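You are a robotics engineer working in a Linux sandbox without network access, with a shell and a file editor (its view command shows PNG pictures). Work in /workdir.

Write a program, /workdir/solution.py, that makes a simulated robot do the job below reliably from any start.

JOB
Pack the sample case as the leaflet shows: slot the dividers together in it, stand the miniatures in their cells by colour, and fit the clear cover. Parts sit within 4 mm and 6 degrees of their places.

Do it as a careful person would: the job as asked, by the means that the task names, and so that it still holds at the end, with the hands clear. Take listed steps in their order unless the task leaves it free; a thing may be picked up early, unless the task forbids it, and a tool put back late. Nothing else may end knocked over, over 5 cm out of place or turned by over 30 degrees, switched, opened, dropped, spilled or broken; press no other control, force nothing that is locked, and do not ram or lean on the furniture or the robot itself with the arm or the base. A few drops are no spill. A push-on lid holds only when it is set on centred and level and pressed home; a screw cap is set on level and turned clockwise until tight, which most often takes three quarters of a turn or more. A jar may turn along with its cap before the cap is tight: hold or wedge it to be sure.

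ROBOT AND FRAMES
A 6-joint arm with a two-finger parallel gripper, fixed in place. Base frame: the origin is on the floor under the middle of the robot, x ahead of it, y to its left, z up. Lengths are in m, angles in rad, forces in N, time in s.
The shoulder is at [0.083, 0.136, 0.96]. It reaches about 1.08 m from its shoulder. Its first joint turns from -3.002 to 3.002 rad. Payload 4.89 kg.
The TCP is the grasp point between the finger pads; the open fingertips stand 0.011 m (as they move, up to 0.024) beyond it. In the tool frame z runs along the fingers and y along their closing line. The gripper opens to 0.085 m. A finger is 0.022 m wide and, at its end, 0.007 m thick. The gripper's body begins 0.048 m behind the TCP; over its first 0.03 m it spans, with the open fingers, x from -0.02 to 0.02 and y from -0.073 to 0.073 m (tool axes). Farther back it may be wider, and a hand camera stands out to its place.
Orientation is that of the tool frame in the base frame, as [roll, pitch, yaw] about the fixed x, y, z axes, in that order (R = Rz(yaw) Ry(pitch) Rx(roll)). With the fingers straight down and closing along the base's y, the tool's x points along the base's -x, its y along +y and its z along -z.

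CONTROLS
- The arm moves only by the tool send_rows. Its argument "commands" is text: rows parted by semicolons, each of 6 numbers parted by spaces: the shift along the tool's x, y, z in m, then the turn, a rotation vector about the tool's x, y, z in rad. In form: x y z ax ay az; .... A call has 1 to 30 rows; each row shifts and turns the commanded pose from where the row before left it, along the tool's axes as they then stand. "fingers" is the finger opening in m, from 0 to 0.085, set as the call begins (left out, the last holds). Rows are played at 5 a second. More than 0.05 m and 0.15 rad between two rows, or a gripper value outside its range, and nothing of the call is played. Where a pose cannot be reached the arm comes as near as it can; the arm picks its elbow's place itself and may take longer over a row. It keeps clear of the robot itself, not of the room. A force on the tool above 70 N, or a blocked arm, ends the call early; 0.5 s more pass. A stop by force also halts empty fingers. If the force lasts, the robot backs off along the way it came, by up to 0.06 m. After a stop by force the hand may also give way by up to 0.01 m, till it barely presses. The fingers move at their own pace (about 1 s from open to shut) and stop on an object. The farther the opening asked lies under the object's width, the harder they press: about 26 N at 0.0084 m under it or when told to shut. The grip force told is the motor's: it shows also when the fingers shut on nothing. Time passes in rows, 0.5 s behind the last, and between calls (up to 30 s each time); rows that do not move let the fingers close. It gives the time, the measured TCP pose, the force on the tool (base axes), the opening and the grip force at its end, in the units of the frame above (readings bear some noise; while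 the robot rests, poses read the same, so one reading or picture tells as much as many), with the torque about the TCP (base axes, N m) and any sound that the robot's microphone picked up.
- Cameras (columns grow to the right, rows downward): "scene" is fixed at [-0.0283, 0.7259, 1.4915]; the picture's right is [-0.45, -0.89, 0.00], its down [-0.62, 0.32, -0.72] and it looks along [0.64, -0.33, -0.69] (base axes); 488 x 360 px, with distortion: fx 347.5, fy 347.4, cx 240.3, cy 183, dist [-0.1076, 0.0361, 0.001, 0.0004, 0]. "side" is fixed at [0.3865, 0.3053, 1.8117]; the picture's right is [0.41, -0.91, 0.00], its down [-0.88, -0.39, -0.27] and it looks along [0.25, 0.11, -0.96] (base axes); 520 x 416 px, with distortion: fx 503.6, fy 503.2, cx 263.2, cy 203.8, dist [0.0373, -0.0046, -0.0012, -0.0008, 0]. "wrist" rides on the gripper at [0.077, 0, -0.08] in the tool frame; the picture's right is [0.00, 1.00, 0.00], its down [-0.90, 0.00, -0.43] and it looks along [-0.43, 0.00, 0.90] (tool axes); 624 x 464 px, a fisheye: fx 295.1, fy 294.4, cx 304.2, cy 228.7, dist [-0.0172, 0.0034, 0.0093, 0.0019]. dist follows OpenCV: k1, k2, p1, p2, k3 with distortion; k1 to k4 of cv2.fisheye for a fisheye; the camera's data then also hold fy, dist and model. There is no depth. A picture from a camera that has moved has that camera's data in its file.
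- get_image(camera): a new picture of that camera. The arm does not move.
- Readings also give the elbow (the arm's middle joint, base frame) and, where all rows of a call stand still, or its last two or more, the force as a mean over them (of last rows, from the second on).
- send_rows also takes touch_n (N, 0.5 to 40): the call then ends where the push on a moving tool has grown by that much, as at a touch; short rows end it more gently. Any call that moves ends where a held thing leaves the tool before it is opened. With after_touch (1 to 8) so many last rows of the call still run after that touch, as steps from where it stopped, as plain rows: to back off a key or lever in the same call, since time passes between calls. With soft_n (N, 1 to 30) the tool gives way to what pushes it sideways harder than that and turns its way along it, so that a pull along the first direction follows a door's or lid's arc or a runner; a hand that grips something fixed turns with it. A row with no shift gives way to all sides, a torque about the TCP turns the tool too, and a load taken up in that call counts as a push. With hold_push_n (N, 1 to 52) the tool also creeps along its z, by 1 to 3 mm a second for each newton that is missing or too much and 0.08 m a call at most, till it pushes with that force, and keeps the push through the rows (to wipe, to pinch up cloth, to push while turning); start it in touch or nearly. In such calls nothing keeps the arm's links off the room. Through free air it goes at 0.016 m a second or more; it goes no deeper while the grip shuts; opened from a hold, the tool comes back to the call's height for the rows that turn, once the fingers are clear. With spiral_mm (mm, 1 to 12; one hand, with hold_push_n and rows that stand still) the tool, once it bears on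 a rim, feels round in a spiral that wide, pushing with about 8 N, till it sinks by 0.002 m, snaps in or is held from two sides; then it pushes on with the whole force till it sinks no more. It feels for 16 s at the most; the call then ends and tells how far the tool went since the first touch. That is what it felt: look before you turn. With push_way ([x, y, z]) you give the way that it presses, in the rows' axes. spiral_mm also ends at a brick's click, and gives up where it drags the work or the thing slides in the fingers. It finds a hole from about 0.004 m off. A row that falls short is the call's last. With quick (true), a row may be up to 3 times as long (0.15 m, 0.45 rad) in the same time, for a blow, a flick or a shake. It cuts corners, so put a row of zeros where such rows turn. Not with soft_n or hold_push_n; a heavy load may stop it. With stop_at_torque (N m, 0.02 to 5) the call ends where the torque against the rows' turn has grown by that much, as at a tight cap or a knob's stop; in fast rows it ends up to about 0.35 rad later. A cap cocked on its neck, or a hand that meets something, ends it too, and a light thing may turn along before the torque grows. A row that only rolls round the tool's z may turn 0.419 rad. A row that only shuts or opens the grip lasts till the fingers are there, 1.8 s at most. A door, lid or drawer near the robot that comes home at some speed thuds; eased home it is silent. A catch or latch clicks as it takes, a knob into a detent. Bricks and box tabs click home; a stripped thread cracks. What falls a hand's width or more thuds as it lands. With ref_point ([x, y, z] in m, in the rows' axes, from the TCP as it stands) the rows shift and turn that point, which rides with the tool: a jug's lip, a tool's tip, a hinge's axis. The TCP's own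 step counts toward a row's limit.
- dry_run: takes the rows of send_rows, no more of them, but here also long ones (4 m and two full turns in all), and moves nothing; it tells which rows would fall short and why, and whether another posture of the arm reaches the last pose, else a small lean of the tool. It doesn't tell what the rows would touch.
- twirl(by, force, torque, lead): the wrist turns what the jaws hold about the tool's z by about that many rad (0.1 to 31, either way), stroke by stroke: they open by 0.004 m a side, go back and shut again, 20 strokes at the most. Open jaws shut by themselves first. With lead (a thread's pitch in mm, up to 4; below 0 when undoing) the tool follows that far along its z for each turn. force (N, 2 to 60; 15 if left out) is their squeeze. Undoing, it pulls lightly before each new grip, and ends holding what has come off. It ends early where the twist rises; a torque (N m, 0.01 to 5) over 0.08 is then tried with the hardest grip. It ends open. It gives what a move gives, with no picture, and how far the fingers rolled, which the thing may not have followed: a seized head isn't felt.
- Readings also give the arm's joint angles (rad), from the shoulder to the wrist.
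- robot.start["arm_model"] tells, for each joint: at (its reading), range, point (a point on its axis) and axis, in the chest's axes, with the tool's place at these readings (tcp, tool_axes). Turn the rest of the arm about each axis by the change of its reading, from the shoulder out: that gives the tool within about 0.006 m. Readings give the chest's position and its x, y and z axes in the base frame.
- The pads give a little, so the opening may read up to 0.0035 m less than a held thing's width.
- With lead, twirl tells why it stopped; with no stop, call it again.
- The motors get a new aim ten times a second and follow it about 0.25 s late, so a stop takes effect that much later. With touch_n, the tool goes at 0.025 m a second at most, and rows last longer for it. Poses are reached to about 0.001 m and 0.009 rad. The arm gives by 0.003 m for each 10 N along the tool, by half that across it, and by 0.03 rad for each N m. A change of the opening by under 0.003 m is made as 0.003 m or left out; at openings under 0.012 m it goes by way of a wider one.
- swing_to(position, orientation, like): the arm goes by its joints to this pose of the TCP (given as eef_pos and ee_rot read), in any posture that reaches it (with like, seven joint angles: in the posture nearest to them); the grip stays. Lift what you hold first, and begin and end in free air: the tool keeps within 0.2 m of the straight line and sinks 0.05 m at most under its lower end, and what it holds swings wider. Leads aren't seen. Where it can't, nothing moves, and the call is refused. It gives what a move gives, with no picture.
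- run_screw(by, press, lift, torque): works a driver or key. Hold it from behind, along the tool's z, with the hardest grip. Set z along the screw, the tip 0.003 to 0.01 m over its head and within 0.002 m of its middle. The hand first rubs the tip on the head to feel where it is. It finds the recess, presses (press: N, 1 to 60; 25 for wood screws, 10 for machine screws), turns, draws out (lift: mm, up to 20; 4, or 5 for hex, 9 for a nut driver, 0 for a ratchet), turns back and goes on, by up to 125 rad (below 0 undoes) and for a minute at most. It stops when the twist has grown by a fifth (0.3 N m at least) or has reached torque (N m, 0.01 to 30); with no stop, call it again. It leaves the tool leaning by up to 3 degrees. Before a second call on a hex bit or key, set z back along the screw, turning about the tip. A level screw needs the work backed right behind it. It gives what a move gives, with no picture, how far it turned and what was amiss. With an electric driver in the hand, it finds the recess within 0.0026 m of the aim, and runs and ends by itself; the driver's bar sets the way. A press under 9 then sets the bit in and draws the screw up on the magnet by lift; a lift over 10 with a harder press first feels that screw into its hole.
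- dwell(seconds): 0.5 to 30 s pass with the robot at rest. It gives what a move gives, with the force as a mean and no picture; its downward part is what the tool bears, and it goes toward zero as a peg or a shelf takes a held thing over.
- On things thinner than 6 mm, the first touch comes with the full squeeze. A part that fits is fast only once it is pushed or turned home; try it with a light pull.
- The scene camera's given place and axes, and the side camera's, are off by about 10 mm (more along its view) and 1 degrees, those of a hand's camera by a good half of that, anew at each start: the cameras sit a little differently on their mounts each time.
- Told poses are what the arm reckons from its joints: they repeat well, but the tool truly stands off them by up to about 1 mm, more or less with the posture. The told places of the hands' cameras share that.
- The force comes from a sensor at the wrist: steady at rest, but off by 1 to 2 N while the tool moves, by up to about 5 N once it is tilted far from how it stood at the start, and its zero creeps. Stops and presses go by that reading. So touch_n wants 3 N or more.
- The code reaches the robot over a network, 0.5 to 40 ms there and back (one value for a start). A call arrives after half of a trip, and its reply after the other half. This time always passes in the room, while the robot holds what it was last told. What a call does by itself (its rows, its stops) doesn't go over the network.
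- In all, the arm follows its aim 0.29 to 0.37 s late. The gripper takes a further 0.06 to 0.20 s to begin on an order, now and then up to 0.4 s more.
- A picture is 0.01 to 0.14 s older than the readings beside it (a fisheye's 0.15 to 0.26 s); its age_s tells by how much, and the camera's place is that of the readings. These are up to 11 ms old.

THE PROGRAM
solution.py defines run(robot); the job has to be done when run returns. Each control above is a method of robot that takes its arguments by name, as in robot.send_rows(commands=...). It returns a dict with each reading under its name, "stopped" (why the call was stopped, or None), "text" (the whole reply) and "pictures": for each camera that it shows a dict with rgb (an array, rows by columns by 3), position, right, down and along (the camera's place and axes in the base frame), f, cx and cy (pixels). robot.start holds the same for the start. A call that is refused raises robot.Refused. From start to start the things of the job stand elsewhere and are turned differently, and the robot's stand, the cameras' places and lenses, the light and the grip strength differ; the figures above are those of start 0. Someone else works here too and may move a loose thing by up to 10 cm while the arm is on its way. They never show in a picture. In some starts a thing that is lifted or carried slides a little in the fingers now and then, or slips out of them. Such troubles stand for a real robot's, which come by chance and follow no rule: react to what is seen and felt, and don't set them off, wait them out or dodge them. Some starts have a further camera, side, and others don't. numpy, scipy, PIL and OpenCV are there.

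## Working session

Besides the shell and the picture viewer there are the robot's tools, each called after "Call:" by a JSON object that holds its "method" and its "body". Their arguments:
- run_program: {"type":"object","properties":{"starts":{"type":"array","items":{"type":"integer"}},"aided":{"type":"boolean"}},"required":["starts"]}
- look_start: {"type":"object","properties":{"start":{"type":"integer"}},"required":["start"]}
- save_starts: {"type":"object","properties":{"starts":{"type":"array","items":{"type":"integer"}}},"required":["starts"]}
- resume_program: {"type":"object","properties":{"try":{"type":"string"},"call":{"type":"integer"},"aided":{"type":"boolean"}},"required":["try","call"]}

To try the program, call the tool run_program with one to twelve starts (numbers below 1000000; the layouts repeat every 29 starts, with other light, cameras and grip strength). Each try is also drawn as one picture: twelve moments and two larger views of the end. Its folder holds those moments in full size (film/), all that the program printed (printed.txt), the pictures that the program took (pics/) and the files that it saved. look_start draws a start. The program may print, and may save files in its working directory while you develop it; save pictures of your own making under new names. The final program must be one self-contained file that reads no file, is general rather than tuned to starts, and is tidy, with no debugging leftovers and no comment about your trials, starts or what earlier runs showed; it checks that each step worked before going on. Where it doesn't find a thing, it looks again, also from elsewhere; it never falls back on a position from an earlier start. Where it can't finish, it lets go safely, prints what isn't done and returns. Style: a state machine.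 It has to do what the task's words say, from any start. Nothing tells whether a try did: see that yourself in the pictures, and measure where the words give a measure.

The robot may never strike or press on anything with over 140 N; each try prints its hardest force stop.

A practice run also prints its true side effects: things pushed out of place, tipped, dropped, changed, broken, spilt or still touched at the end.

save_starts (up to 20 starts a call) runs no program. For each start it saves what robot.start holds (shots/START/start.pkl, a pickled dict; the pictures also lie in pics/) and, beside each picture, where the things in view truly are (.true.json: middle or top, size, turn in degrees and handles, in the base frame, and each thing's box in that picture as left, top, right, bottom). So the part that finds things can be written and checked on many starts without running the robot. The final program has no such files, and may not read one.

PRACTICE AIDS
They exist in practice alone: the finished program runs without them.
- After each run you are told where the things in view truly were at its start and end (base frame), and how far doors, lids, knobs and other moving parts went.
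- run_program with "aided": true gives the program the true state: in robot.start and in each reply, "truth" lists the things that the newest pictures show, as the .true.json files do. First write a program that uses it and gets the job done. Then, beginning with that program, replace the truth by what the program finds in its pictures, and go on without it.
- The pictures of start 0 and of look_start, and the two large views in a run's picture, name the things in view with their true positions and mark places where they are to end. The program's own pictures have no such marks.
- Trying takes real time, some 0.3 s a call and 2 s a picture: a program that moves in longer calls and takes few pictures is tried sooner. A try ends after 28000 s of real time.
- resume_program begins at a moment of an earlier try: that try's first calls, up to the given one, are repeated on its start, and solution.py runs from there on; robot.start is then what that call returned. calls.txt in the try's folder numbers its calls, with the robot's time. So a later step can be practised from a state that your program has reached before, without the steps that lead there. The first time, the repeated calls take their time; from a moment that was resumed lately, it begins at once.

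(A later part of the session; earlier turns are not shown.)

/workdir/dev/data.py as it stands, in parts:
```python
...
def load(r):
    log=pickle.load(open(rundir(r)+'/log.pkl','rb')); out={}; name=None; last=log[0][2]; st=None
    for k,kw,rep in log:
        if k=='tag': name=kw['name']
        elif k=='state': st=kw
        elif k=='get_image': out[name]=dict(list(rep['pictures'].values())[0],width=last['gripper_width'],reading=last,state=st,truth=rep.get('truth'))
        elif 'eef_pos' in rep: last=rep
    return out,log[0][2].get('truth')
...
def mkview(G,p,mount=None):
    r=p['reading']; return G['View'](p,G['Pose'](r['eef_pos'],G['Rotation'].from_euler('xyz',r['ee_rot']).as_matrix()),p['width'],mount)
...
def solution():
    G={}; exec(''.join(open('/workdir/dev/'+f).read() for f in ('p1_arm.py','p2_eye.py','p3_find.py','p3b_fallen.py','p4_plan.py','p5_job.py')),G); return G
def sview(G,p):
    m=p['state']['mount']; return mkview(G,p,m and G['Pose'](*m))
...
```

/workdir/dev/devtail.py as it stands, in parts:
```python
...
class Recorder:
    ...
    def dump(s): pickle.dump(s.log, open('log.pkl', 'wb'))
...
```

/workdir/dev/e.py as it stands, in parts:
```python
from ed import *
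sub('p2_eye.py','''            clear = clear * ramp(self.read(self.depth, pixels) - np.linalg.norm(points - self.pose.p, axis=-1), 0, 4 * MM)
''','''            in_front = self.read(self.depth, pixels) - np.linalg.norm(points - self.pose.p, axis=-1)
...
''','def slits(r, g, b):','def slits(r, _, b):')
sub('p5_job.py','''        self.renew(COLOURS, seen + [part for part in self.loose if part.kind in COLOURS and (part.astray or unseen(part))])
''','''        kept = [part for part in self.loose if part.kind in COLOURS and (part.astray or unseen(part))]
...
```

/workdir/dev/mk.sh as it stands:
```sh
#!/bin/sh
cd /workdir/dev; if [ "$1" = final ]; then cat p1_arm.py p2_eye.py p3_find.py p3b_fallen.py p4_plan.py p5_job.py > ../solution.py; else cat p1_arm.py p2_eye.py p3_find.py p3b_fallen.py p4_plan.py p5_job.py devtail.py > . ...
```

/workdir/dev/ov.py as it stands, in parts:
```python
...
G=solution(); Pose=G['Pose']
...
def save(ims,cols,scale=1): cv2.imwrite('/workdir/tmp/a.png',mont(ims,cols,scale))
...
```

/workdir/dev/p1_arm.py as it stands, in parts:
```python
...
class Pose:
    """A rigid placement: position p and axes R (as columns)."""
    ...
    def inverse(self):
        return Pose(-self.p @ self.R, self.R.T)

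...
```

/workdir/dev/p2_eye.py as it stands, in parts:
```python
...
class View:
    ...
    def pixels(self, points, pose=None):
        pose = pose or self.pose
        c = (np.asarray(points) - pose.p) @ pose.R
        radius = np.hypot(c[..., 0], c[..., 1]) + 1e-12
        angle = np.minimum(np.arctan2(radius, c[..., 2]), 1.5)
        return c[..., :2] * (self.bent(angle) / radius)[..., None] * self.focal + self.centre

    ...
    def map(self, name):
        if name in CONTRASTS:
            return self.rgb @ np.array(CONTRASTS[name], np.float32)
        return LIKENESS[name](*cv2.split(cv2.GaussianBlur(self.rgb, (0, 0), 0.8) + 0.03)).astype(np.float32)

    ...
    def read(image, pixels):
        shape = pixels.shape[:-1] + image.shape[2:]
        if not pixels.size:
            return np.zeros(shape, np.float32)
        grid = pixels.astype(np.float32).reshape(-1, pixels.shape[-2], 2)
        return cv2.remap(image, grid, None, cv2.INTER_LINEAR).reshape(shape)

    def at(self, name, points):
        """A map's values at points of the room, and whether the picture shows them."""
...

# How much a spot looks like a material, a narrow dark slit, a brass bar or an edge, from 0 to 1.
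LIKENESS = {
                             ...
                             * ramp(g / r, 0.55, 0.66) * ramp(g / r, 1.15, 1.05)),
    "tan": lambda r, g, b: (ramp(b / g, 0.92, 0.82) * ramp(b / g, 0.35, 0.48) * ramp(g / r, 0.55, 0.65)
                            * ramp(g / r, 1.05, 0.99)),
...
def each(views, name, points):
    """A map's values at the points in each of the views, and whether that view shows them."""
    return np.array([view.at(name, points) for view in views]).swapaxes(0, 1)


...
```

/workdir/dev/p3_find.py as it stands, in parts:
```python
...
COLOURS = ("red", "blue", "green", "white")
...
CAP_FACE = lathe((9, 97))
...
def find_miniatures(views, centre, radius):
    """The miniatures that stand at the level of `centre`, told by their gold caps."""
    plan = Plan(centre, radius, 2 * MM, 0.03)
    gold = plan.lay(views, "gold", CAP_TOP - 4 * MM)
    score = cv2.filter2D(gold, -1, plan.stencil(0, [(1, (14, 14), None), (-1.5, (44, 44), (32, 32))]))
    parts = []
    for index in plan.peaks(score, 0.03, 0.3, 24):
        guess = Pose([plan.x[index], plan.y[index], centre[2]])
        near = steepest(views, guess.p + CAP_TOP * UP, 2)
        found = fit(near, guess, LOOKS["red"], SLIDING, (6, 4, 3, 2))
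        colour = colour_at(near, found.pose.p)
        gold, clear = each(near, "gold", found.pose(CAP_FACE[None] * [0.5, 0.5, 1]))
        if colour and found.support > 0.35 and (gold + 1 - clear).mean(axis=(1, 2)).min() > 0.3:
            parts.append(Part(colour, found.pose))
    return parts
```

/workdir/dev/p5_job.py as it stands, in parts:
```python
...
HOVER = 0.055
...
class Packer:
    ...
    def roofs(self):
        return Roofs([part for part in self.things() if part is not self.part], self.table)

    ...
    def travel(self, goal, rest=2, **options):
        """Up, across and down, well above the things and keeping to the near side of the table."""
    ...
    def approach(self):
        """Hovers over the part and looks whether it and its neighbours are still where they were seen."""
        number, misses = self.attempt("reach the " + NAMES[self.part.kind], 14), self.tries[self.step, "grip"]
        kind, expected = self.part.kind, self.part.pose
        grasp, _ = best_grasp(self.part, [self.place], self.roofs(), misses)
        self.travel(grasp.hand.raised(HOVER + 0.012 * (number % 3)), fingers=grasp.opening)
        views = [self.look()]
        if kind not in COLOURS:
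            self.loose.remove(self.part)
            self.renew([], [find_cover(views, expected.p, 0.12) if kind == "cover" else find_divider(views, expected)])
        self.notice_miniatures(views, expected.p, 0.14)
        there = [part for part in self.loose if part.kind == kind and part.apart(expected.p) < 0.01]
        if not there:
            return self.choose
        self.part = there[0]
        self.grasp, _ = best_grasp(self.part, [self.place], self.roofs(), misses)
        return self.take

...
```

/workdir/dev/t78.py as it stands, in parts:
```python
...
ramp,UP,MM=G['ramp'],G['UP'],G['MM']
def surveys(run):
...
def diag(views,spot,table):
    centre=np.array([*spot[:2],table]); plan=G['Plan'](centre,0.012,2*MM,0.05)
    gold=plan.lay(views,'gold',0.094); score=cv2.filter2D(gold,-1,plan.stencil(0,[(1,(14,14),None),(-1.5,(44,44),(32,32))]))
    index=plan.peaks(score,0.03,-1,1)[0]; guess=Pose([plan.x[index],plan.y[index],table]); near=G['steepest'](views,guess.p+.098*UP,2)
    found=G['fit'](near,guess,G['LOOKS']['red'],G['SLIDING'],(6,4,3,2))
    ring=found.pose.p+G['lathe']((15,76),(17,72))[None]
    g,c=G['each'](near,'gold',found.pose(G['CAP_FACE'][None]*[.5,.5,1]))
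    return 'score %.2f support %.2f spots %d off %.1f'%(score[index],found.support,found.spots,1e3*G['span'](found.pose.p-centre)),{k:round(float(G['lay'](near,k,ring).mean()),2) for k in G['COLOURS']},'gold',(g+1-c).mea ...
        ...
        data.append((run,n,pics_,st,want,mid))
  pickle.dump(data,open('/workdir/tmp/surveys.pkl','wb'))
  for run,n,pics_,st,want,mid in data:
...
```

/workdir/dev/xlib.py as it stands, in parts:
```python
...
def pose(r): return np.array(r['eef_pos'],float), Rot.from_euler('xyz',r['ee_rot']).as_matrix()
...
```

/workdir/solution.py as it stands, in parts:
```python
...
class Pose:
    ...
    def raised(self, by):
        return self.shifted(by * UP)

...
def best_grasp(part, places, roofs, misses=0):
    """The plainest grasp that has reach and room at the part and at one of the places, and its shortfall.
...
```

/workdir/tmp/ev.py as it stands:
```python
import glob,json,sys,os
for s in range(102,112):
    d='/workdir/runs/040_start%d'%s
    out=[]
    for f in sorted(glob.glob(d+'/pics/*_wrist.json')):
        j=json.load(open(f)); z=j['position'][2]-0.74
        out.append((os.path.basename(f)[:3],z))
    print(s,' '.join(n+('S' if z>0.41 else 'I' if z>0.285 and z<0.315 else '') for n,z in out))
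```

```bash
cd /workdir/dev; cat > t79.py <<'E'
from t78 import *
data=pickle.load(open('/workdir/tmp/surveys.pkl','rb'))
ims=[]
for run,n,pics_,st,want,mid in data:
    for name,nn,xy in (('start100',0,(.45,.38)),('start100',1,(.45,.38)),('start94',0,(.49,.44)),('start94',1,(.49,.44))):
        if run.endswith(name) and n==nn:
            views=[mkview(G,p,Pose(*st['mount'])) for p in pics_]
            w=[w for r,m,_,_,w,_ in data if r==run and m==0][0]; p=min(w,key=lambda kp:np.linalg.norm(kp[1][:2]-xy))[1]+.097*UP
            for v in G['steepest'](views,p,4):
                q=v.pixels(p[None])[0]; im=bgr(pics_[views.index(v)]); c=cv2.getRectSubPix(im,(60,60),tuple(map(float,q))); ims.append(cv2.resize(c,(240,240),interpolation=cv2.INTER_CUBIC))
                print(name,n,q,v.read(v.rgb,q[None,None]),cv2.getRectSubPix(im,(1,1),tuple(map(float,q)))[0,0,::-1],v.read(v.clear,q[None,None]))
save(ims,4)
E
python3 t79.py
```

```text
start100 0 [311.12 123.35] [[[0.95 0.73 0.27]]] [154 124  46] [[1.]]
start100 0 [142.28 103.49] [[[1.7  1.63 1.61]]] [254 254 251] [[1.]]
start100 0 [476.59 102.58] [[[0.66 0.47 0.13]]] [105  78  22] [[1.]]
start100 0 [220.52 -16.04] [[[0. 0. 0.]]] [193 198 191] [[0.]]
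start100 1 [310.8  123.53] [[[0.99 0.74 0.29]]] [153 121  47] [[1.]]
start100 1 [141.94 103.25] [[[1.68 1.59 1.53]]] [255 255 245] [[1.]]
start100 1 [475.56 100.81] [[[0.67 0.51 0.15]]] [105  83  25] [[1.]]
start100 1 [219.82 -17.04] [[[0. 0. 0.]]] [183 188 183] [[0.]]
start94 0 [334.62 137.18] [[[0.85 0.64 0.22]]] [143 108  35] [[1.]]
start94 0 [131.9  117.22] [[[1.71 1.71 1.77]]] [255 255 255] [[1.]]
start94 0 [515.79 108.19] [[[0.63 0.47 0.15]]] [116  86  26] [[1.]]
start94 0 [222.61  12.84] [[[1.4  1.09 0.41]]] [220 171  62] [[1.]]
start94 1 [334.24 137.53] [[[0.89 0.67 0.23]]] [142 107  36] [[1.]]
start94 1 [130.91 117.46] [[[1.74 1.73 1.74]]] [255 255 248] [[1.]]
start94 1 [516.02 108.39] [[[0.63 0.46 0.14]]] [113  83  24] [[1.]]
start94 1 [223.06  14.03] [[[1.39 1.08 0.4 ]]] [215 167  60] [[1.]]
```

View /workdir/tmp/a.png

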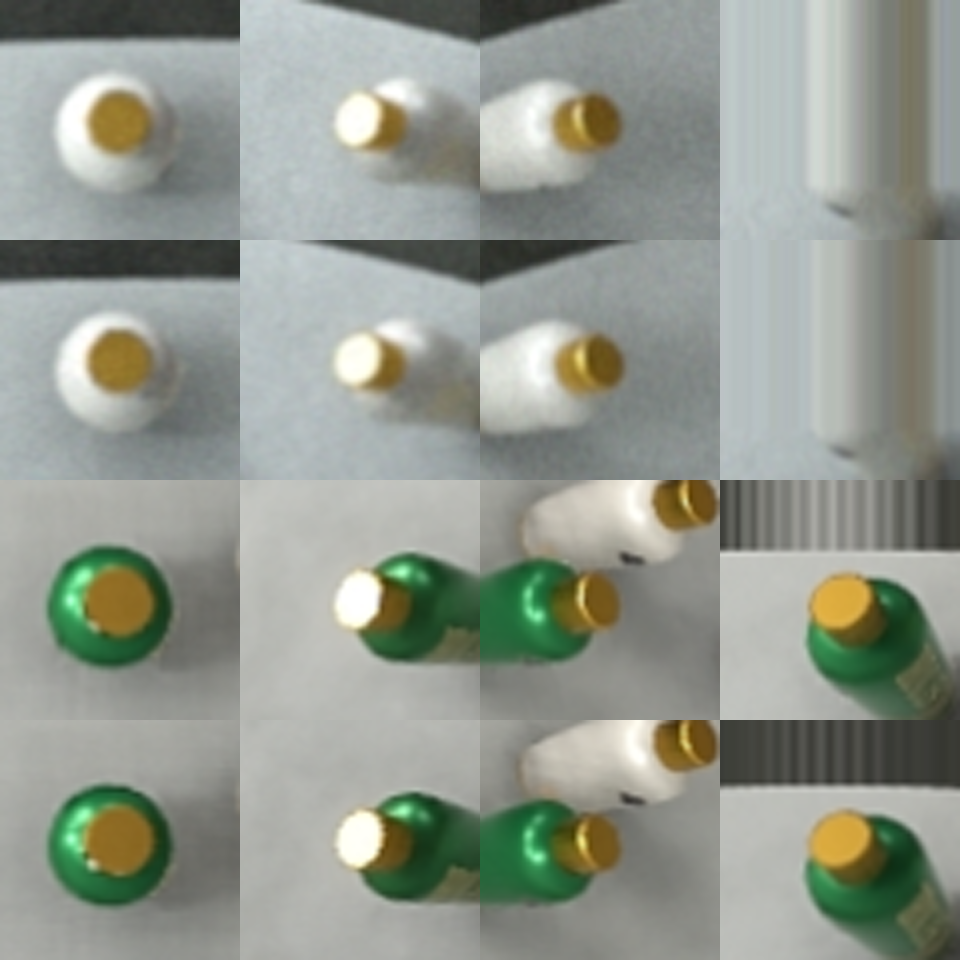

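```bash
cd /workdir/dev; cat > t80.py <<'E'
from t78 import *
data=pickle.load(open('/workdir/tmp/surveys.pkl','rb'))
for run,n,pics_,st,want,mid in data:
    if n or not want: continue
    views=[mkview(G,p,Pose(*st['mount'])) for p in pics_]; rows=[]
    for k,p in want:
        top=p+.098*UP
        for v,pic in zip(views,pics_):
            pts=top+G['lathe']((3,0))[None]; g,c=v.at('gold',pts)
            raw=v.read(pic['rgb'].astype(np.float32),v.pixels(pts)).mean(axis=(0,1)); d=top-v.pose.p
            if c.min()>.99 and raw[0]>245 and raw[1]>235: rows.append((np.degrees(G['bearing'](d)),np.degrees(np.arccos(-G['unit'](d)[2])),raw[2],g.mean(),v.read(v.rgb,v.pixels(pts)).mean(axis=(0,1))[1]))
    print(run[-9:],' '.join('(az%.0f t%.0f b%.0f g%.1f G%.1f)'%r for r in sorted(rows,key=lambda r:-r[2])[:5]))
E
python3 t80.py
```

```text
1_start68 (az-26 t27 b183 g1.0 G1.7) (az-54 t19 b127 g1.0 G1.7)
1_start72 
1_start73 
1_start74 
1_start75 
1_start76 
1_start77 
1_start78 (az-34 t39 b226 g0.0 G1.7) (az-55 t24 b161 g1.0 G1.9)
1_start80 (az-41 t26 b192 g0.7 G2.1) (az-50 t29 b170 g0.7 G2.3)
1_start81 (az-40 t27 b237 g0.0 G1.8)
2_start82 
2_start83 
2_start84 
2_start86 
2_start87 (az-42 t34 b236 g0.0 G1.9) (az-61 t28 b129 g1.0 G1.9) (az-26 t28 b119 g1.0 G1.7)
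2_start88 (az-36 t32 b199 g1.0 G1.9) (az-37 t22 b113 g1.0 G1.8) (az-66 t28 b97 g1.0 G1.7)
2_start89 
2_start90 
2_start91 
_start100 (az-44 t33 b251 g0.0 G1.6)
_start101 
9_start92 (az-43 t25 b196 g1.0 G1.8) (az-47 t21 b181 g1.0 G1.7) (az-27 t45 b145 g1.0 G1.7)
9_start93 (az-48 t30 b246 g0.0 G1.9) (az-37 t43 b237 g0.0 G1.9)
9_start94 (az-40 t35 b255 g0.0 G1.7) (az-34 t36 b226 g0.2 G1.9) (az-46 t26 b220 g0.4 G1.7)
9_start95 (az-38 t38 b252 g0.0 G1.7) (az-36 t31 b205 g1.0 G1.9) (az-54 t42 b198 g1.0 G2.0) (az-57 t35 b182 g1.0 G2.0) (az-52 t25 b179 g1.0 G1.7)
9_start96 
9_start97 (az-38 t32 b235 g0.0 G1.9) (az-20 t37 b128 g1.0 G1.8)
9_start98 
9_start99 
```

```bash
cd /workdir/dev; cp /workdir/solution.py /workdir/tmp/solution_final_040.py; cat > t81.py <<'E'
from t78 import *
data=pickle.load(open('/workdir/tmp/surveys.pkl','rb')); out=[]
for run,n,pics_,st,want,mid in data:
    views=[mkview(G,p,Pose(*st['mount'])) for p in pics_]; mid=np.array([*mid[:2],st['table']])
    out.append((run[-9:],n,sorted((f.kind,*np.round(f.pose.p,3).tolist()) for z in (0,.008) for f in G['find_miniatures'](views,mid+z*UP,0.6))))
pickle.dump(out,open(sys.argv[1],'wb'))
E
python3 t81.py /workdir/tmp/before.pkl
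python3 - <<'E'
def sub(f,a,b):
    s=open(f).read(); assert s.count(a)==1,(f,a); open(f,'w').write(s.replace(a,b))
sub('p3_find.py','''        gold, clear = each(near, "gold", found.pose(CAP_FACE[None] * [0.5, 0.5, 1]))
        if colour and found.support > 0.35 and (gold + 1 - clear).mean(axis=(1, 2)).min() > 0.3:
''','''        face = found.pose(CAP_FACE[None] * [0.5, 0.5, 1])
        (gold, clear), (glare, _) = each(near, "gold", face), each(near, "glare", face)
        if colour and found.support > 0.35 and (gold + glare + 1 - clear).mean(axis=(1, 2)).min() > 0.3:
''')
sub('p3_find.py','told by their gold caps."""','told by their gold caps, which a lamp may glare on."""')
sub('p2_eye.py','''    "tan": lambda''','''    "glare": lambda r, g, b: ramp(np.minimum(r, g), 1.4, 1.6),
    "tan": lambda''')
sub('p2_eye.py','a brass bar or an edge, from 0 to 1.','a brass bar, an edge or glare, from 0 to 1.')
sub('p5_job.py','''        grasp, _ = best_grasp(self.part, [self.place], self.roofs(), misses)
        self.travel(grasp.hand.raised(HOVER + 0.012''','''        grasp, _ = best_grasp(self.part, [self.place], self.roofs(), misses + number * (kind in COLOURS))
        self.travel(grasp.hand.raised(HOVER + 0.012''')
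E
python3 t81.py /workdir/tmp/after.pkl; python3 - <<'E'
import pickle
A=pickle.load(open('/workdir/tmp/before.pkl','rb'));B=pickle.load(open('/workdir/tmp/after.pkl','rb'))
for (r,n,a),(_,_,b) in zip(A,B):
    if a!=b: print(r,n,'gained',sorted(set(b)-set(a)),'lost',sorted(set(a)-set(b)))
E
```

```text
1_start72 0 gained [('white', 0.731, 0.079, 0.74)] lost []
_start100 0 gained [('white', 0.449, 0.381, 0.739), ('white', 0.449, 0.381, 0.747)] lost []
_start100 1 gained [('blue', 0.666, 0.4, 0.747), ('blue', 0.666, 0.401, 0.739), ('red', 0.622, 0.391, 0.747), ('white', 0.448, 0.381, 0.747), ('white', 0.449, 0.381, 0.739)] lost []
9_start94 0 gained [('green', 0.491, 0.436, 0.74), ('green', 0.492, 0.436, 0.748), ('green', 0.59, 0.735, 0.748), ('white', 0.433, 0.468, 0.748)] lost []
9_start94 1 gained [('green', 0.491, 0.436, 0.74), ('green', 0.492, 0.435, 0.748)] lost []
```

```bash
cd /workdir/dev; cat > t82.py <<'E'
from t78 import *
data=pickle.load(open('/workdir/tmp/surveys.pkl','rb'))
for run,n,pics_,st,want,mid in data:
    if run.endswith('start72'):
        views=[mkview(G,p,Pose(*st['mount'])) for p in pics_]; mid=np.array([*mid[:2],st['table']]); print('cover',G['find_cover'](views,mid,0.6).pose.p)
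# inspect views: does the glare change add anything false?
old=G['LIKENESS']['glare']; tot=0
for run in sorted(glob.glob('/workdir/runs/039*')+glob.glob('/workdir/runs/032*')+glob.glob('/workdir/runs/031*')+glob.glob('/workdir/runs/02[0-3]*')):
    try: Pp,_=load(run)
    except Exception: continue
    groups={}
    for k,p in Pp.items():
        if p['state'] and p['state']['name'] in('inspect','size_up_miniature'): groups.setdefault(id(p['state']),[]).append(p)
    for ps in groups.values():
        st=ps[0]['state']; res=[]; tot+=1
        c=np.array([*(st['case'][0] if st['name']=='inspect' else st['part'][0])[:2],st['table']])
        for f in (lambda r,g,b:0*r,old):
            G['LIKENESS']['glare']=f; views=[sview(G,p) for p in ps]
            res.append({(m.kind,*np.round(Pose(*st['case']).inverse()(m.pose.p)*1e3).tolist()) for z in(0,.008) for m in G['find_miniatures'](views,c+z*UP,0.15)})
        if res[0]!=res[1]: print(run[-11:],st['name'],st['step'],res[1]-res[0],res[0]-res[1])
print(tot,'looks')
E
time python3 t82.py
```

```text
cover [0.72 0.08 0.74]
020_start56 inspect 14 {('blue', -21.0, -0.0, 8.0)} set()
020_start58 inspect 16 {('green', 22.0, 45.0, 8.0)} set()
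039_start93 inspect 13 {('blue', -20.0, -0.0, 8.0)} set()
35 looks
real	0m28.268s
user	0m25.214s
sys	0m2.307s
```

```bash
cd /workdir/dev; ./mk.sh final; awk 'length>120' ../solution.py | wc -l; diff /workdir/tmp/solution_final_040.py ../solution.py
```

```text
1959 ../solution.py
0
357c357
< # How much a spot looks like a material, a narrow dark slit, a brass bar or an edge, from 0 to 1.
---
> # How much a spot looks like a material, a narrow dark slit, a brass bar, an edge or glare, from 0 to 1.
366a367
>     "glare": lambda r, g, b: ramp(np.minimum(r, g), 1.4, 1.6),
782c783
<     """The miniatures that stand at the level of `centre`, told by their gold caps."""
---
>     """The miniatures that stand at the level of `centre`, told by their gold caps, which a lamp may glare on."""
792,793c793,795
<         gold, clear = each(near, "gold", found.pose(CAP_FACE[None] * [0.5, 0.5, 1]))
<         if colour and found.support > 0.35 and (gold + 1 - clear).mean(axis=(1, 2)).min() > 0.3:
---
>         face = found.pose(CAP_FACE[None] * [0.5, 0.5, 1])
>         (gold, clear), (glare, _) = each(near, "gold", face), each(near, "glare", face)
>         if colour and found.support > 0.35 and (gold + glare + 1 - clear).mean(axis=(1, 2)).min() > 0.3:
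1670c1672
<         grasp, _ = best_grasp(self.part, [self.place], self.roofs(), misses)
---
>         grasp, _ = best_grasp(self.part, [self.place], self.roofs(), misses + number * (kind in COLOURS))
```

Call:
{"method": "run_program", "body": {"starts": [112,113,114,115,116,117,118,119,120,121]}}

```text
start 112: the program ran to its end; ended at 650 s after 378 calls; force stops 0; side effects: none; picture: runs/041_start112/film.png
truly, at the start (base frame, m): sample case middle [0.612, 0.267, 0.767], turned -88.0 degrees; long divider middle [0.905, 0.198, 0.768], turned -45.0 degrees; long divider middle [0.933, 0.212, 0.768], turned -44.0 degrees; short divider middle [0.841, 0.134, 0.768], turned -45.0 degrees; short divider middle [0.863, 0.156, 0.768], turned -45.0 degrees; short divider middle [0.884, 0.177, 0.768], turned -45.0 degrees; red miniature middle [0.51, 0.502, 0.789], turned 71.0 degrees; red miniature middle [0.354, 0.529, 0.789], turned 78.0 degrees; red miniature middle [0.536, 0.443, 0.789], turned -136.0 degrees; blue miniature middle [0.263, 0.552, 0.789], turned -163.0 degrees; blue miniature middle [0.325, 0.414, 0.789], turned -41.0 degrees; blue miniature middle [0.566, 0.603, 0.789], turned 69.0 degrees; green miniature middle [0.39, 0.635, 0.789], turned -35.0 degrees; green miniature middle [0.654, 0.507, 0.789], turned -131.0 degrees; green miniature middle [0.483, 0.401, 0.789], turned -129.0 degrees; white miniature middle [0.333, 0.599, 0.789], turned 28.0 degrees
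truly, at the end (base frame, m): sample case middle [0.613, 0.267, 0.767], turned -87.0 degrees; long divider middle [0.591, 0.266, 0.77], turned 93.0 degrees; long divider middle [0.635, 0.268, 0.77], turned 93.0 degrees; short divider middle [0.613, 0.267, 0.77], turned 3.0 degrees; short divider middle [0.611, 0.311, 0.77], turned 2.0 degrees; short divider middle [0.615, 0.223, 0.77], turned 2.0 degrees; red miniature middle [0.61, 0.333, 0.797], turned 41.0 degrees; red miniature middle [0.656, 0.336, 0.797], turned 35.0 degrees; red miniature middle [0.565, 0.332, 0.797], turned -162.0 degrees; blue miniature middle [0.657, 0.292, 0.797], turned 145.0 degrees; blue miniature middle [0.569, 0.286, 0.797], turned -81.0 degrees; blue miniature middle [0.613, 0.289, 0.797], turned 36.0 degrees; green miniature middle [0.659, 0.248, 0.797], turned -80.0 degrees; green miniature middle [0.614, 0.247, 0.797], turned -154.0 degrees; green miniature middle [0.57, 0.244, 0.797], turned -155.0 degrees; white miniature middle [0.66, 0.204, 0.797], turned -36.0 degrees
The case is packed and covered.

start 113: the program ran to its end; ended at 713 s after 409 calls; force stops 0; side effects: none; picture: runs/041_start113/film.png
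truly, at the start (base frame, m): sample case middle [0.596, 0.517, 0.767], turned -108.0 degrees; long divider middle [0.87, 0.375, 0.768], turned -45.0 degrees; long divider middle [0.891, 0.396, 0.768], turned -45.0 degrees; short divider middle [0.806, 0.311, 0.768], turned -45.0 degrees; short divider middle [0.827, 0.332, 0.768], turned -45.0 degrees; short divider middle [0.849, 0.354, 0.768], turned -45.0 degrees; red miniature middle [0.423, 0.703, 0.789], turned -44.0 degrees; red miniature middle [0.265, 0.744, 0.789], turned 91.0 degrees; red miniature middle [0.464, 0.62, 0.789], turned 10.0 degrees; blue miniature middle [0.235, 0.662, 0.789], turned -7.0 degrees; blue miniature middle [0.253, 0.578, 0.789], turned -30.0 degrees; blue miniature middle [0.467, 0.759, 0.789], turned -108.0 degrees; green miniature middle [0.39, 0.777, 0.789], turned -22.0 degrees; green miniature middle [0.535, 0.733, 0.789], turned 89.0 degrees; green miniature middle [0.389, 0.487, 0.789], turned 153.0 degrees; white miniature middle [0.311, 0.836, 0.789], turned 35.0 degrees
truly, at the end (base frame, m): sample case middle [0.598, 0.517, 0.767], turned -108.0 degrees; long divider middle [0.578, 0.524, 0.77], turned 72.0 degrees; long divider middle [0.619, 0.51, 0.77], turned 72.0 degrees; short divider middle [0.599, 0.518, 0.77], turned -18.0 degrees; short divider middle [0.612, 0.559, 0.77], turned -18.0 degrees; short divider middle [0.585, 0.475, 0.77], turned -18.0 degrees; red miniature middle [0.62, 0.581, 0.797], turned -58.0 degrees; red miniature middle [0.662, 0.566, 0.797], turned 43.0 degrees; red miniature middle [0.578, 0.594, 0.797], turned -4.0 degrees; blue miniature middle [0.648, 0.526, 0.797], turned -56.0 degrees; blue miniature middle [0.607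, 0.538, 0.797], turned -60.0 degrees; blue miniature middle [0.564, 0.551, 0.797], turned -129.0 degrees; green miniature middle [0.635, 0.483, 0.797], turned -57.0 degrees; green miniature middle [0.592, 0.497, 0.797], turned 60.0 degrees; green miniature middle [0.551, 0.509, 0.797], turned 139.0 degrees; white miniature middle [0.62, 0.442, 0.797], turned -11.0 degrees
The case is packed and covered.

start 114: the program ran to its end; ended at 1136 s after 597 calls; force stops 0; side effects: none; picture: runs/041_start114/film.png
truly, at the start (base frame, m): sample case middle [0.682, 0.493, 0.767], turned -175.0 degrees; long divider middle [0.94, 0.304, 0.768], turned -45.0 degrees; long divider middle [0.962, 0.325, 0.768], turned -45.0 degrees; short divider middle [0.877, 0.24, 0.768], turned -45.0 degrees; short divider middle [0.898, 0.262, 0.768], turned -45.0 degrees; short divider middle [0.919, 0.283, 0.768], turned -45.0 degrees; red miniature middle [0.44, 0.679, 0.789], turned -64.0 degrees; red miniature middle [0.305, 0.658, 0.789], turned -139.0 degrees; red miniature middle [0.501, 0.638, 0.789], turned 60.0 degrees; blue miniature middle [0.38, 0.54, 0.789], turned -153.0 degrees; blue miniature middle [0.304, 0.557, 0.789], turned -85.0 degrees; blue miniature middle [0.523, 0.572, 0.789], turned -62.0 degrees; green miniature middle [0.352, 0.716, 0.789], turned 7.0 degrees; green miniature middle [0.58, 0.651, 0.789], turned -107.0 degrees; green miniature middle [0.506, 0.418, 0.789], turned -64.0 degrees; white miniature middle [0.588, 0.817, 0.789], turned 157.0 degrees
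truly, at the end (base frame, m): sample case middle [0.684, 0.494, 0.767], turned -174.0 degrees; long divider middle [0.685, 0.472, 0.77], turned 6.0 degrees; long divider middle [0.681, 0.516, 0.77], turned 6.0 degrees; short divider middle [0.64, 0.49, 0.77], turned 95.0 degrees; short divider middle [0.683, 0.494, 0.77], turned 96.0 degrees; short divider middle [0.726, 0.499, 0.77], turned 95.0 degrees; red miniature middle [0.618, 0.489, 0.797], turned -88.0 degrees; red miniature middle [0.614, 0.532, 0.797], turned -173.0 degrees; red miniature middle [0.623, 0.444, 0.797], turned 26.0 degrees; blue miniature middle [0.662, 0.494, 0.797], turned -177.0 degrees; blue miniature middle [0.658, 0.537, 0.797], turned -115.0 degrees; blue miniature middle [0.665, 0.449, 0.797], turned -92.0 degrees; green miniature middle [0.323, 0.767, 0.758], turned 29.0 degrees; green miniature middle [0.706, 0.498, 0.797], turned -137.0 degrees; green miniature middle [0.71, 0.453, 0.797], turned -86.0 degrees; white miniature middle [0.588, 0.817, 0.789], turned 157.0 degrees
Cannot finish: too many tries to find everything
Not in place: green miniature, white miniature, white miniature, white miniature, cover

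start 115: the program ran to its end; ended at 687 s after 393 calls; force stops 0; side effects: none; picture: runs/041_start115/film.png
truly, at the start (base frame, m): sample case middle [0.633, 0.538, 0.767], turned 142.0 degrees; long divider middle [0.87, 0.375, 0.768], turned -45.0 degrees; long divider middle [0.891, 0.396, 0.768], turned -45.0 degrees; short divider middle [0.806, 0.311, 0.768], turned -45.0 degrees; short divider middle [0.827, 0.333, 0.768], turned -45.0 degrees; short divider middle [0.848, 0.354, 0.768], turned -45.0 degrees; red miniature middle [0.384, 0.718, 0.789], turned -12.0 degrees; red miniature middle [0.262, 0.666, 0.789], turned -49.0 degrees; red miniature middle [0.508, 0.627, 0.789], turned -97.0 degrees; blue miniature middle [0.232, 0.749, 0.789], turned 105.0 degrees; blue miniature middle [0.246, 0.594, 0.789], turned -50.0 degrees; blue miniature middle [0.438, 0.778, 0.789], turned -34.0 degrees; green miniature middle [0.349, 0.79, 0.789], turned -128.0 degrees; green miniature middle [0.565, 0.704, 0.789], turned 172.0 degrees; green miniature middle [0.395, 0.578, 0.789], turned 50.0 degrees; white miniature middle [0.484, 0.9, 0.789], turned -174.0 degrees
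truly, at the end (base frame, m): sample case middle [0.633, 0.538, 0.767], turned 142.0 degrees; long divider middle [0.62, 0.521, 0.77], turned -38.0 degrees; long divider middle [0.647, 0.555, 0.77], turned -38.0 degrees; short divider middle [0.668, 0.511, 0.77], turned 52.0 degrees; short divider middle [0.634, 0.538, 0.77], turned 52.0 degrees; short divider middle [0.599, 0.565, 0.77], turned 52.0 degrees; red miniature middle [0.581, 0.579, 0.797], turned -40.0 degrees; red miniature middle [0.608, 0.612, 0.797], turned -85.0 degrees; red miniature middle [0.554, 0.544, 0.797], turned -114.0 degrees; blue miniature middle [0.643, 0.587, 0.797], turned 66.0 degrees; blue miniature middle [0.617, 0.553, 0.797], turned -85.0 degrees; blue miniature middle [0.59, 0.517, 0.797], turned -60.0 degrees; green miniature middle [0.678, 0.561, 0.797], turned -161.0 degrees; green miniature middle [0.623, 0.49, 0.797], turned 155.0 degrees; green miniature middle [0.65, 0.525, 0.797], turned 28.0 degrees; white miniature middle [0.712, 0.533, 0.797], turned 158.0 degrees
The case is packed and covered.

start 116: the program ran to its end; ended at 686 s after 375 calls; force stops 0; side effects: none; picture: runs/041_start116/film.png
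truly, at the start (base frame, m): sample case middle [0.655, 0.373, 0.767], turned 109.0 degrees; long divider middle [0.935, 0.309, 0.768], turned -45.0 degrees; long divider middle [0.962, 0.325, 0.768], turned -45.0 degrees; short divider middle [0.877, 0.24, 0.768], turned -45.0 degrees; short divider middle [0.898, 0.262, 0.768], turned -45.0 degrees; short divider middle [0.919, 0.283, 0.768], turned -45.0 degrees; red miniature middle [0.584, 0.626, 0.789], turned 143.0 degrees; red miniature middle [0.333, 0.69, 0.789], turned 51.0 degrees; red miniature middle [0.562, 0.507, 0.789], turned 58.0 degrees; blue miniature middle [0.326, 0.58, 0.789], turned -39.0 degrees; blue miniature middle [0.379, 0.499, 0.789], turned -74.0 degrees; blue miniature middle [0.469, 0.642, 0.789], turned -63.0 degrees; green miniature middle [0.519, 0.693, 0.789], turned -127.0 degrees; green miniature middle [0.728, 0.514, 0.789], turned -108.0 degrees; green miniature middle [0.523, 0.576, 0.789], turned -57.0 degrees; white miniature middle [0.435, 0.759, 0.789], turned -20.0 degrees
truly, at the end (base frame, m): sample case middle [0.658, 0.373, 0.767], turned 109.0 degrees; long divider middle [0.637, 0.366, 0.77], turned 109.0 degrees; long divider middle [0.678, 0.381, 0.77], turned 109.0 degrees; short divider middle [0.658, 0.373, 0.77], turned 19.0 degrees; short divider middle [0.644, 0.415, 0.77], turned 19.0 degrees; short divider middle [0.672, 0.332, 0.77], turned 19.0 degrees; red miniature middle [0.637, 0.436, 0.797], turned 113.0 degrees; red miniature middle [0.679, 0.451, 0.797], turned 2.0 degrees; red miniature middle [0.596, 0.422, 0.797], turned 48.0 degrees; blue miniature middle [0.693, 0.409, 0.797], turned -85.0 degrees; blue miniature middle [0.609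, 0.379, 0.797], turned -112.0 degrees; blue miniature middle [0.652, 0.394, 0.797], turned -101.0 degrees; green miniature middle [0.707, 0.367, 0.797], turned -165.0 degrees; green miniature middle [0.624, 0.339, 0.797], turned -126.0 degrees; green miniature middle [0.666, 0.353, 0.797], turned -89.0 degrees; white miniature middle [0.722, 0.326, 0.797], turned -64.0 degrees
The case is packed and covered.

start 117: the program ran to its end; ended at 789 s after 439 calls; force stops 0; side effects: none; picture: runs/041_start117/film.png
truly, at the start (base frame, m): sample case middle [0.616, 0.464, 0.767], turned 27.0 degrees; long divider middle [0.87, 0.375, 0.768], turned -45.0 degrees; long divider middle [0.891, 0.396, 0.768], turned -45.0 degrees; short divider middle [0.806, 0.311, 0.768], turned -45.0 degrees; short divider middle [0.827, 0.333, 0.768], turned -45.0 degrees; short divider middle [0.848, 0.354, 0.768], turned -45.0 degrees; red miniature middle [0.385, 0.691, 0.789], turned 82.0 degrees; red miniature middle [0.298, 0.681, 0.789], turned -10.0 degrees; red miniature middle [0.573, 0.635, 0.789], turned 114.0 degrees; blue miniature middle [0.247, 0.589, 0.789], turned 24.0 degrees; blue miniature middle [0.305, 0.546, 0.789], turned 73.0 degrees; blue miniature middle [0.529, 0.819, 0.789], turned -11.0 degrees; green miniature middle [0.339, 0.749, 0.789], turned -36.0 degrees; green miniature middle [0.492, 0.727, 0.789], turned -45.0 degrees; green miniature middle [0.492, 0.556, 0.789], turned 100.0 degrees; white miniature middle [0.469, 0.865, 0.789], turned 179.0 degrees
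truly, at the end (base frame, m): sample case middle [0.616, 0.464, 0.767], turned 28.0 degrees; long divider middle [0.626, 0.445, 0.77], turned 28.0 degrees; long divider middle [0.606, 0.484, 0.77], turned 28.0 degrees; short divider middle [0.615, 0.465, 0.77], turned 118.0 degrees; short divider middle [0.577, 0.444, 0.77], turned 117.0 degrees; short divider middle [0.654, 0.485, 0.77], turned 118.0 degrees; red miniature middle [0.558, 0.435, 0.797], turned 42.0 degrees; red miniature middle [0.538, 0.473, 0.797], turned -51.0 degrees; red miniature middle [0.578, 0.396, 0.797], turned 91.0 degrees; blue miniature middle [0.576, 0.493, 0.797], turned -25.0 degrees; blue miniature middle [0.618, 0.416, 0.797], turned 42.0 degrees; blue miniature middle [0.596, 0.454, 0.797], turned -43.0 degrees; green miniature middle [0.616, 0.515, 0.797], turned -74.0 degrees; green miniature middle [0.636, 0.475, 0.797], turned -77.0 degrees; green miniature middle [0.656, 0.437, 0.797], turned 76.0 degrees; white miniature middle [0.653, 0.535, 0.797], turned 143.0 degrees
The case is packed and covered.

start 118: the program ran to its end; ended at 679 s after 380 calls; force stops 0; side effects: none; picture: runs/041_start118/film.png
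truly, at the start (base frame, m): sample case middle [0.611, 0.4, 0.767], turned -69.0 degrees; long divider middle [0.869, 0.305, 0.768], turned -45.0 degrees; long divider middle [0.891, 0.325, 0.768], turned -45.0 degrees; short divider middle [0.806, 0.24, 0.768], turned -45.0 degrees; short divider middle [0.827, 0.262, 0.768], turned -45.0 degrees; short divider middle [0.849, 0.283, 0.768], turned -45.0 degrees; red miniature middle [0.394, 0.634, 0.789], turned -21.0 degrees; red miniature middle [0.28, 0.593, 0.789], turned 111.0 degrees; red miniature middle [0.491, 0.54, 0.789], turned -93.0 degrees; blue miniature middle [0.238, 0.648, 0.789], turned -97.0 degrees; blue miniature middle [0.327, 0.446, 0.789], turned -9.0 degrees; blue miniature middle [0.521, 0.73, 0.789], turned -154.0 degrees; green miniature middle [0.363, 0.706, 0.789], turned 154.0 degrees; green miniature middle [0.544, 0.596, 0.789], turned -50.0 degrees; green miniature middle [0.448, 0.477, 0.789], turned -15.0 degrees; white miniature middle [0.438, 0.825, 0.789], turned 29.0 degrees
truly, at the end (base frame, m): sample case middle [0.612, 0.401, 0.767], turned -69.0 degrees; long divider middle [0.591, 0.393, 0.77], turned 111.0 degrees; long divider middle [0.632, 0.409, 0.77], turned 111.0 degrees; short divider middle [0.611, 0.401, 0.77], turned 22.0 degrees; short divider middle [0.596, 0.442, 0.77], turned 21.0 degrees; short divider middle [0.627, 0.36, 0.77], turned 21.0 degrees; red miniature middle [0.588, 0.464, 0.797], turned -47.0 degrees; red miniature middle [0.63, 0.48, 0.797], turned 78.0 degrees; red miniature middle [0.548, 0.447, 0.797], turned -108.0 degrees; blue miniature middle [0.646, 0.437, 0.797], turned -151.0 degrees; blue miniature middle [0.564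, 0.406, 0.797], turned -46.0 degrees; blue miniature middle [0.605, 0.421, 0.797], turned 170.0 degrees; green miniature middle [0.663, 0.396, 0.797], turned 108.0 degrees; green miniature middle [0.621, 0.381, 0.797], turned -79.0 degrees; green miniature middle [0.58, 0.365, 0.797], turned -45.0 degrees; white miniature middle [0.678, 0.355, 0.797], turned -16.0 degrees
The case is packed and covered.

start 119: the program ran to its end; ended at 821 s after 452 calls; force stops 0; side effects: none; picture: runs/041_start119/film.png
truly, at the start (base frame, m): sample case middle [0.671, 0.369, 0.767], turned 12.0 degrees; long divider middle [0.94, 0.304, 0.768], turned -45.0 degrees; long divider middle [0.962, 0.326, 0.768], turned -45.0 degrees; short divider middle [0.877, 0.241, 0.768], turned -45.0 degrees; short divider middle [0.898, 0.262, 0.768], turned -45.0 degrees; short divider middle [0.919, 0.283, 0.768], turned -45.0 degrees; red miniature middle [0.452, 0.69, 0.789], turned -93.0 degrees; red miniature middle [0.308, 0.573, 0.789], turned -44.0 degrees; red miniature middle [0.623, 0.55, 0.789], turned -11.0 degrees; blue miniature middle [0.324, 0.642, 0.789], turned 40.0 degrees; blue miniature middle [0.374, 0.498, 0.789], turned -39.0 degrees; blue miniature middle [0.528, 0.615, 0.789], turned 10.0 degrees; green miniature middle [0.499, 0.75, 0.789], turned 42.0 degrees; green miniature middle [0.641, 0.627, 0.789], turned -33.0 degrees; green miniature middle [0.543, 0.522, 0.789], turned -61.0 degrees; white miniature middle [0.394, 0.73, 0.789], turned -49.0 degrees
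truly, at the end (base frame, m): sample case middle [0.671, 0.371, 0.767], turned 12.0 degrees; long divider middle [0.676, 0.35, 0.77], turned 12.0 degrees; long divider middle [0.667, 0.393, 0.77], turned -168.0 degrees; short divider middle [0.671, 0.371, 0.77], turned 102.0 degrees; short divider middle [0.628, 0.362, 0.77], turned 102.0 degrees; short divider middle [0.714, 0.381, 0.77], turned 102.0 degrees; red miniature middle [0.607, 0.358, 0.797], turned -116.0 degrees; red miniature middle [0.597, 0.399, 0.797], turned -83.0 degrees; red miniature middle [0.616, 0.314, 0.797], turned -43.0 degrees; blue miniature middle [0.641, 0.409, 0.797], turned -1.0 degrees; blue miniature middle [0.652, 0.366, 0.797], turned -69.0 degrees; blue miniature middle [0.661, 0.325, 0.797], turned -30.0 degrees; green miniature middle [0.684, 0.42, 0.797], turned 15.0 degrees; green miniature middle [0.693, 0.376, 0.797], turned -53.0 degrees; green miniature middle [0.702, 0.333, 0.797], turned -96.0 degrees; white miniature middle [0.736, 0.386, 0.797], turned -86.0 degrees
The case is packed and covered.

start 120: the program ran to its end; ended at 644 s after 377 calls; force stops 0; side effects: none; picture: runs/041_start120/film.png
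truly, at the start (base frame, m): sample case middle [0.654, 0.435, 0.767], turned -99.0 degrees; long divider middle [0.87, 0.304, 0.768], turned -45.0 degrees; long divider middle [0.891, 0.325, 0.768], turned -45.0 degrees; short divider middle [0.806, 0.24, 0.768], turned -45.0 degrees; short divider middle [0.827, 0.262, 0.768], turned -45.0 degrees; short divider middle [0.849, 0.283, 0.768], turned -45.0 degrees; red miniature middle [0.436, 0.623, 0.789], turned -122.0 degrees; red miniature middle [0.288, 0.667, 0.789], turned 13.0 degrees; red miniature middle [0.46, 0.54, 0.789], turned -134.0 degrees; blue miniature middle [0.233, 0.587, 0.789], turned -94.0 degrees; blue miniature middle [0.309, 0.487, 0.789], turned -40.0 degrees; blue miniature middle [0.516, 0.659, 0.789], turned -79.0 degrees; green miniature middle [0.415, 0.717, 0.789], turned 19.0 degrees; green miniature middle [0.565, 0.576, 0.789], turned 71.0 degrees; green miniature middle [0.481, 0.372, 0.789], turned -53.0 degrees; white miniature middle [0.524, 0.735, 0.789], turned -137.0 degrees
truly, at the end (base frame, m): sample case middle [0.655, 0.434, 0.767], turned -99.0 degrees; long divider middle [0.632, 0.438, 0.77], turned 81.0 degrees; long divider middle [0.676, 0.431, 0.77], turned 81.0 degrees; short divider middle [0.648, 0.391, 0.77], turned -9.0 degrees; short divider middle [0.655, 0.434, 0.77], turned -8.0 degrees; short divider middle [0.661, 0.477, 0.77], turned -9.0 degrees; red miniature middle [0.664, 0.5, 0.797], turned -145.0 degrees; red miniature middle [0.709, 0.493, 0.797], turned -37.0 degrees; red miniature middle [0.62, 0.507, 0.797], turned -151.0 degrees; blue miniature middle [0.701, 0.451, 0.797], turned -146.0 degrees; blue miniature middle [0.658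, 0.457, 0.797], turned -82.0 degrees; blue miniature middle [0.615, 0.463, 0.797], turned -98.0 degrees; green miniature middle [0.694, 0.407, 0.797], turned -24.0 degrees; green miniature middle [0.652, 0.413, 0.797], turned 43.0 degrees; green miniature middle [0.607, 0.42, 0.797], turned -73.0 degrees; white miniature middle [0.689, 0.362, 0.797], turned -171.0 degrees
The case is packed and covered.

start 121: the program ran to its end; ended at 647 s after 380 calls; force stops 0; side effects: none; picture: runs/041_start121/film.png
truly, at the start (base frame, m): sample case middle [0.509, 0.453, 0.767], turned 42.0 degrees; long divider middle [0.799, 0.375, 0.768], turned -45.0 degrees; long divider middle [0.82, 0.396, 0.768], turned -45.0 degrees; short divider middle [0.735, 0.311, 0.768], turned -45.0 degrees; short divider middle [0.757, 0.332, 0.768], turned -45.0 degrees; short divider middle [0.778, 0.354, 0.768], turned -46.0 degrees; red miniature middle [0.334, 0.699, 0.789], turned 156.0 degrees; red miniature middle [0.193, 0.729, 0.789], turned -53.0 degrees; red miniature middle [0.441, 0.616, 0.789], turned 101.0 degrees; blue miniature middle [0.179, 0.61, 0.789], turned -49.0 degrees; blue miniature middle [0.24, 0.536, 0.789], turned 161.0 degrees; blue miniature middle [0.409, 0.776, 0.789], turned -137.0 degrees; green miniature middle [0.259, 0.781, 0.789], turned -124.0 degrees; green miniature middle [0.521, 0.641, 0.789], turned -133.0 degrees; green miniature middle [0.335, 0.544, 0.789], turned 66.0 degrees; white miniature middle [0.35, 0.862, 0.789], turned -31.0 degrees
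truly, at the end (base frame, m): sample case middle [0.51, 0.454, 0.767], turned 42.0 degrees; long divider middle [0.525, 0.438, 0.77], turned 42.0 degrees; long divider middle [0.496, 0.471, 0.77], turned 42.0 degrees; short divider middle [0.51, 0.454, 0.77], turned -48.0 degrees; short divider middle [0.477, 0.425, 0.77], turned -48.0 degrees; short divider middle [0.542, 0.484, 0.77], turned -48.0 degrees; red miniature middle [0.461, 0.411, 0.797], turned 114.0 degrees; red miniature middle [0.432, 0.445, 0.797], turned -91.0 degrees; red miniature middle [0.49, 0.379, 0.797], turned 65.0 degrees; blue miniature middle [0.465, 0.473, 0.797], turned -86.0 degrees; blue miniature middle [0.523, 0.408, 0.797], turned 111.0 degrees; blue miniature middle [0.493, 0.44, 0.797], turned -176.0 degrees; green miniature middle [0.498, 0.503, 0.797], turned -158.0 degrees; green miniature middle [0.556, 0.437, 0.797], turned -160.0 degrees; green miniature middle [0.527, 0.469, 0.797], turned 29.0 degrees; white miniature middle [0.53, 0.531, 0.797], turned -61.0 degrees
The case is packed and covered.
```

```bash
cd /workdir/tmp; sed -i 's/range(102,112)/map(int,sys.argv[2:])/; s#040_start%d.%s#%s_start%d'"'"'%(sys.argv[1],s)#' ev.py; cat ev.py | head -5; python3 ev.py 041 113 114 117 119
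```

```text
import glob,json,sys,os
for s in map(int,sys.argv[2:]):
    d='/workdir/runs/%s_start%d'%(sys.argv[1],s)
    out=[]
    for f in sorted(glob.glob(d+'/pics/*_wrist.json')):
113 000 002S 005S 007S 010S 012S 015S 017S 020 022 025 027 030 033 035 038 046 053 079 086 094 116 123 130 156 163 170 191 198 204 226 233I 240 242 248S 250S 253S 255S 257S 259S 261S 263I 266I 268I 270 276I 283 285 292I 298 300 307I 313 315 322I 328 330 336I 343 345 351I 358 360 366I 372 375 377 383I 389 391 398I 404 406I 408I 410I 413 419I 425 427 434I 440 442 448I
114 000 002S 005S 007S 010S 012S 015S 017S 020 022 025 027 030 033 035 038 045 053 077 084 091 110 132 134 142 148 162S 164S 166S 169S 171S 173S 175S 178 180 187 193 214 221 228 248 255 261 283 289I 296 298 304I 311 313 319I 326 328 334I 341 343 349I 355 358 364I 370 372 379I 385 387 393I 400 402 409S 411S 413S 416S 418S 420S 422S 424I 426I 428I 430S 433S 435S 437S 439S 441S 443S 445S 447S 449S 451S 453S 455S 458S 460I 462I 464I 466S 468S 470S 473S 475S 477S 479S 481I 483I 485I 487S 489S 492S 494S 496S 498S 500S 502S 504S 506S 508S 510S 512S 514S 517I 519I 521I 523S 525S 527S 529S 531S 533S 535S 537I 540I 542I 544S 546S 548S 550S 552S 554S 556S 558S 560S 562S 564S 566S 569S 571S 573I 575I 577I 579S 581S 583S 585S 587S 589S 591S 594I 596I 598I 600S 602S 604S 606S 608S 610S 612S 614S 616S 618S 620S 622S 624S 627S 629I 631I 633I 635S 637S 639S 641S 643S 645S 647S 649I 652I 654I
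117 000 002S 005S 007S 010S 012S 015S 017S 020 022 025 027 030 033 035 038 046 053 077 084 092 115 122 129 150 157 164 186 193 200 221 227I 234 236 242I 249 251 257I 263 265 272S 275S 277S 279S 281S 283S 285S 287I 290I 292I 294 302S 304S 306S 308S 310S 312S 314S 316S 318S 321S 323S 325S 327S 329S 331I 333I 336I 338 344I 350 353 359I 365 367 374I 380 382 388I 395 397 403I 409 412 414 420I 426 428 435I 441 443 449I 455 458 464 470 472 478I
119 000 002S 005S 007S 010S 012S 015S 017S 020 022 025 027 030 033 035 038 046 053 077 084 092 116 123 130 153 160 166 186 193 200 222 228I 235 237 245S 247S 249S 251S 253S 255S 257S 260I 262I 264I 266 273I 279 281 288I 294 296 303I 309 311 317I 324 326 332I 339 341 347I 354 356 362I 368 370 377I 383 385 393S 395S 397S 399S 401S 403S 405S 407I 409I 412I 414 420I 426 428 435I 441 443I 445I 447I 462 469I 475 477 484 486 492I
```

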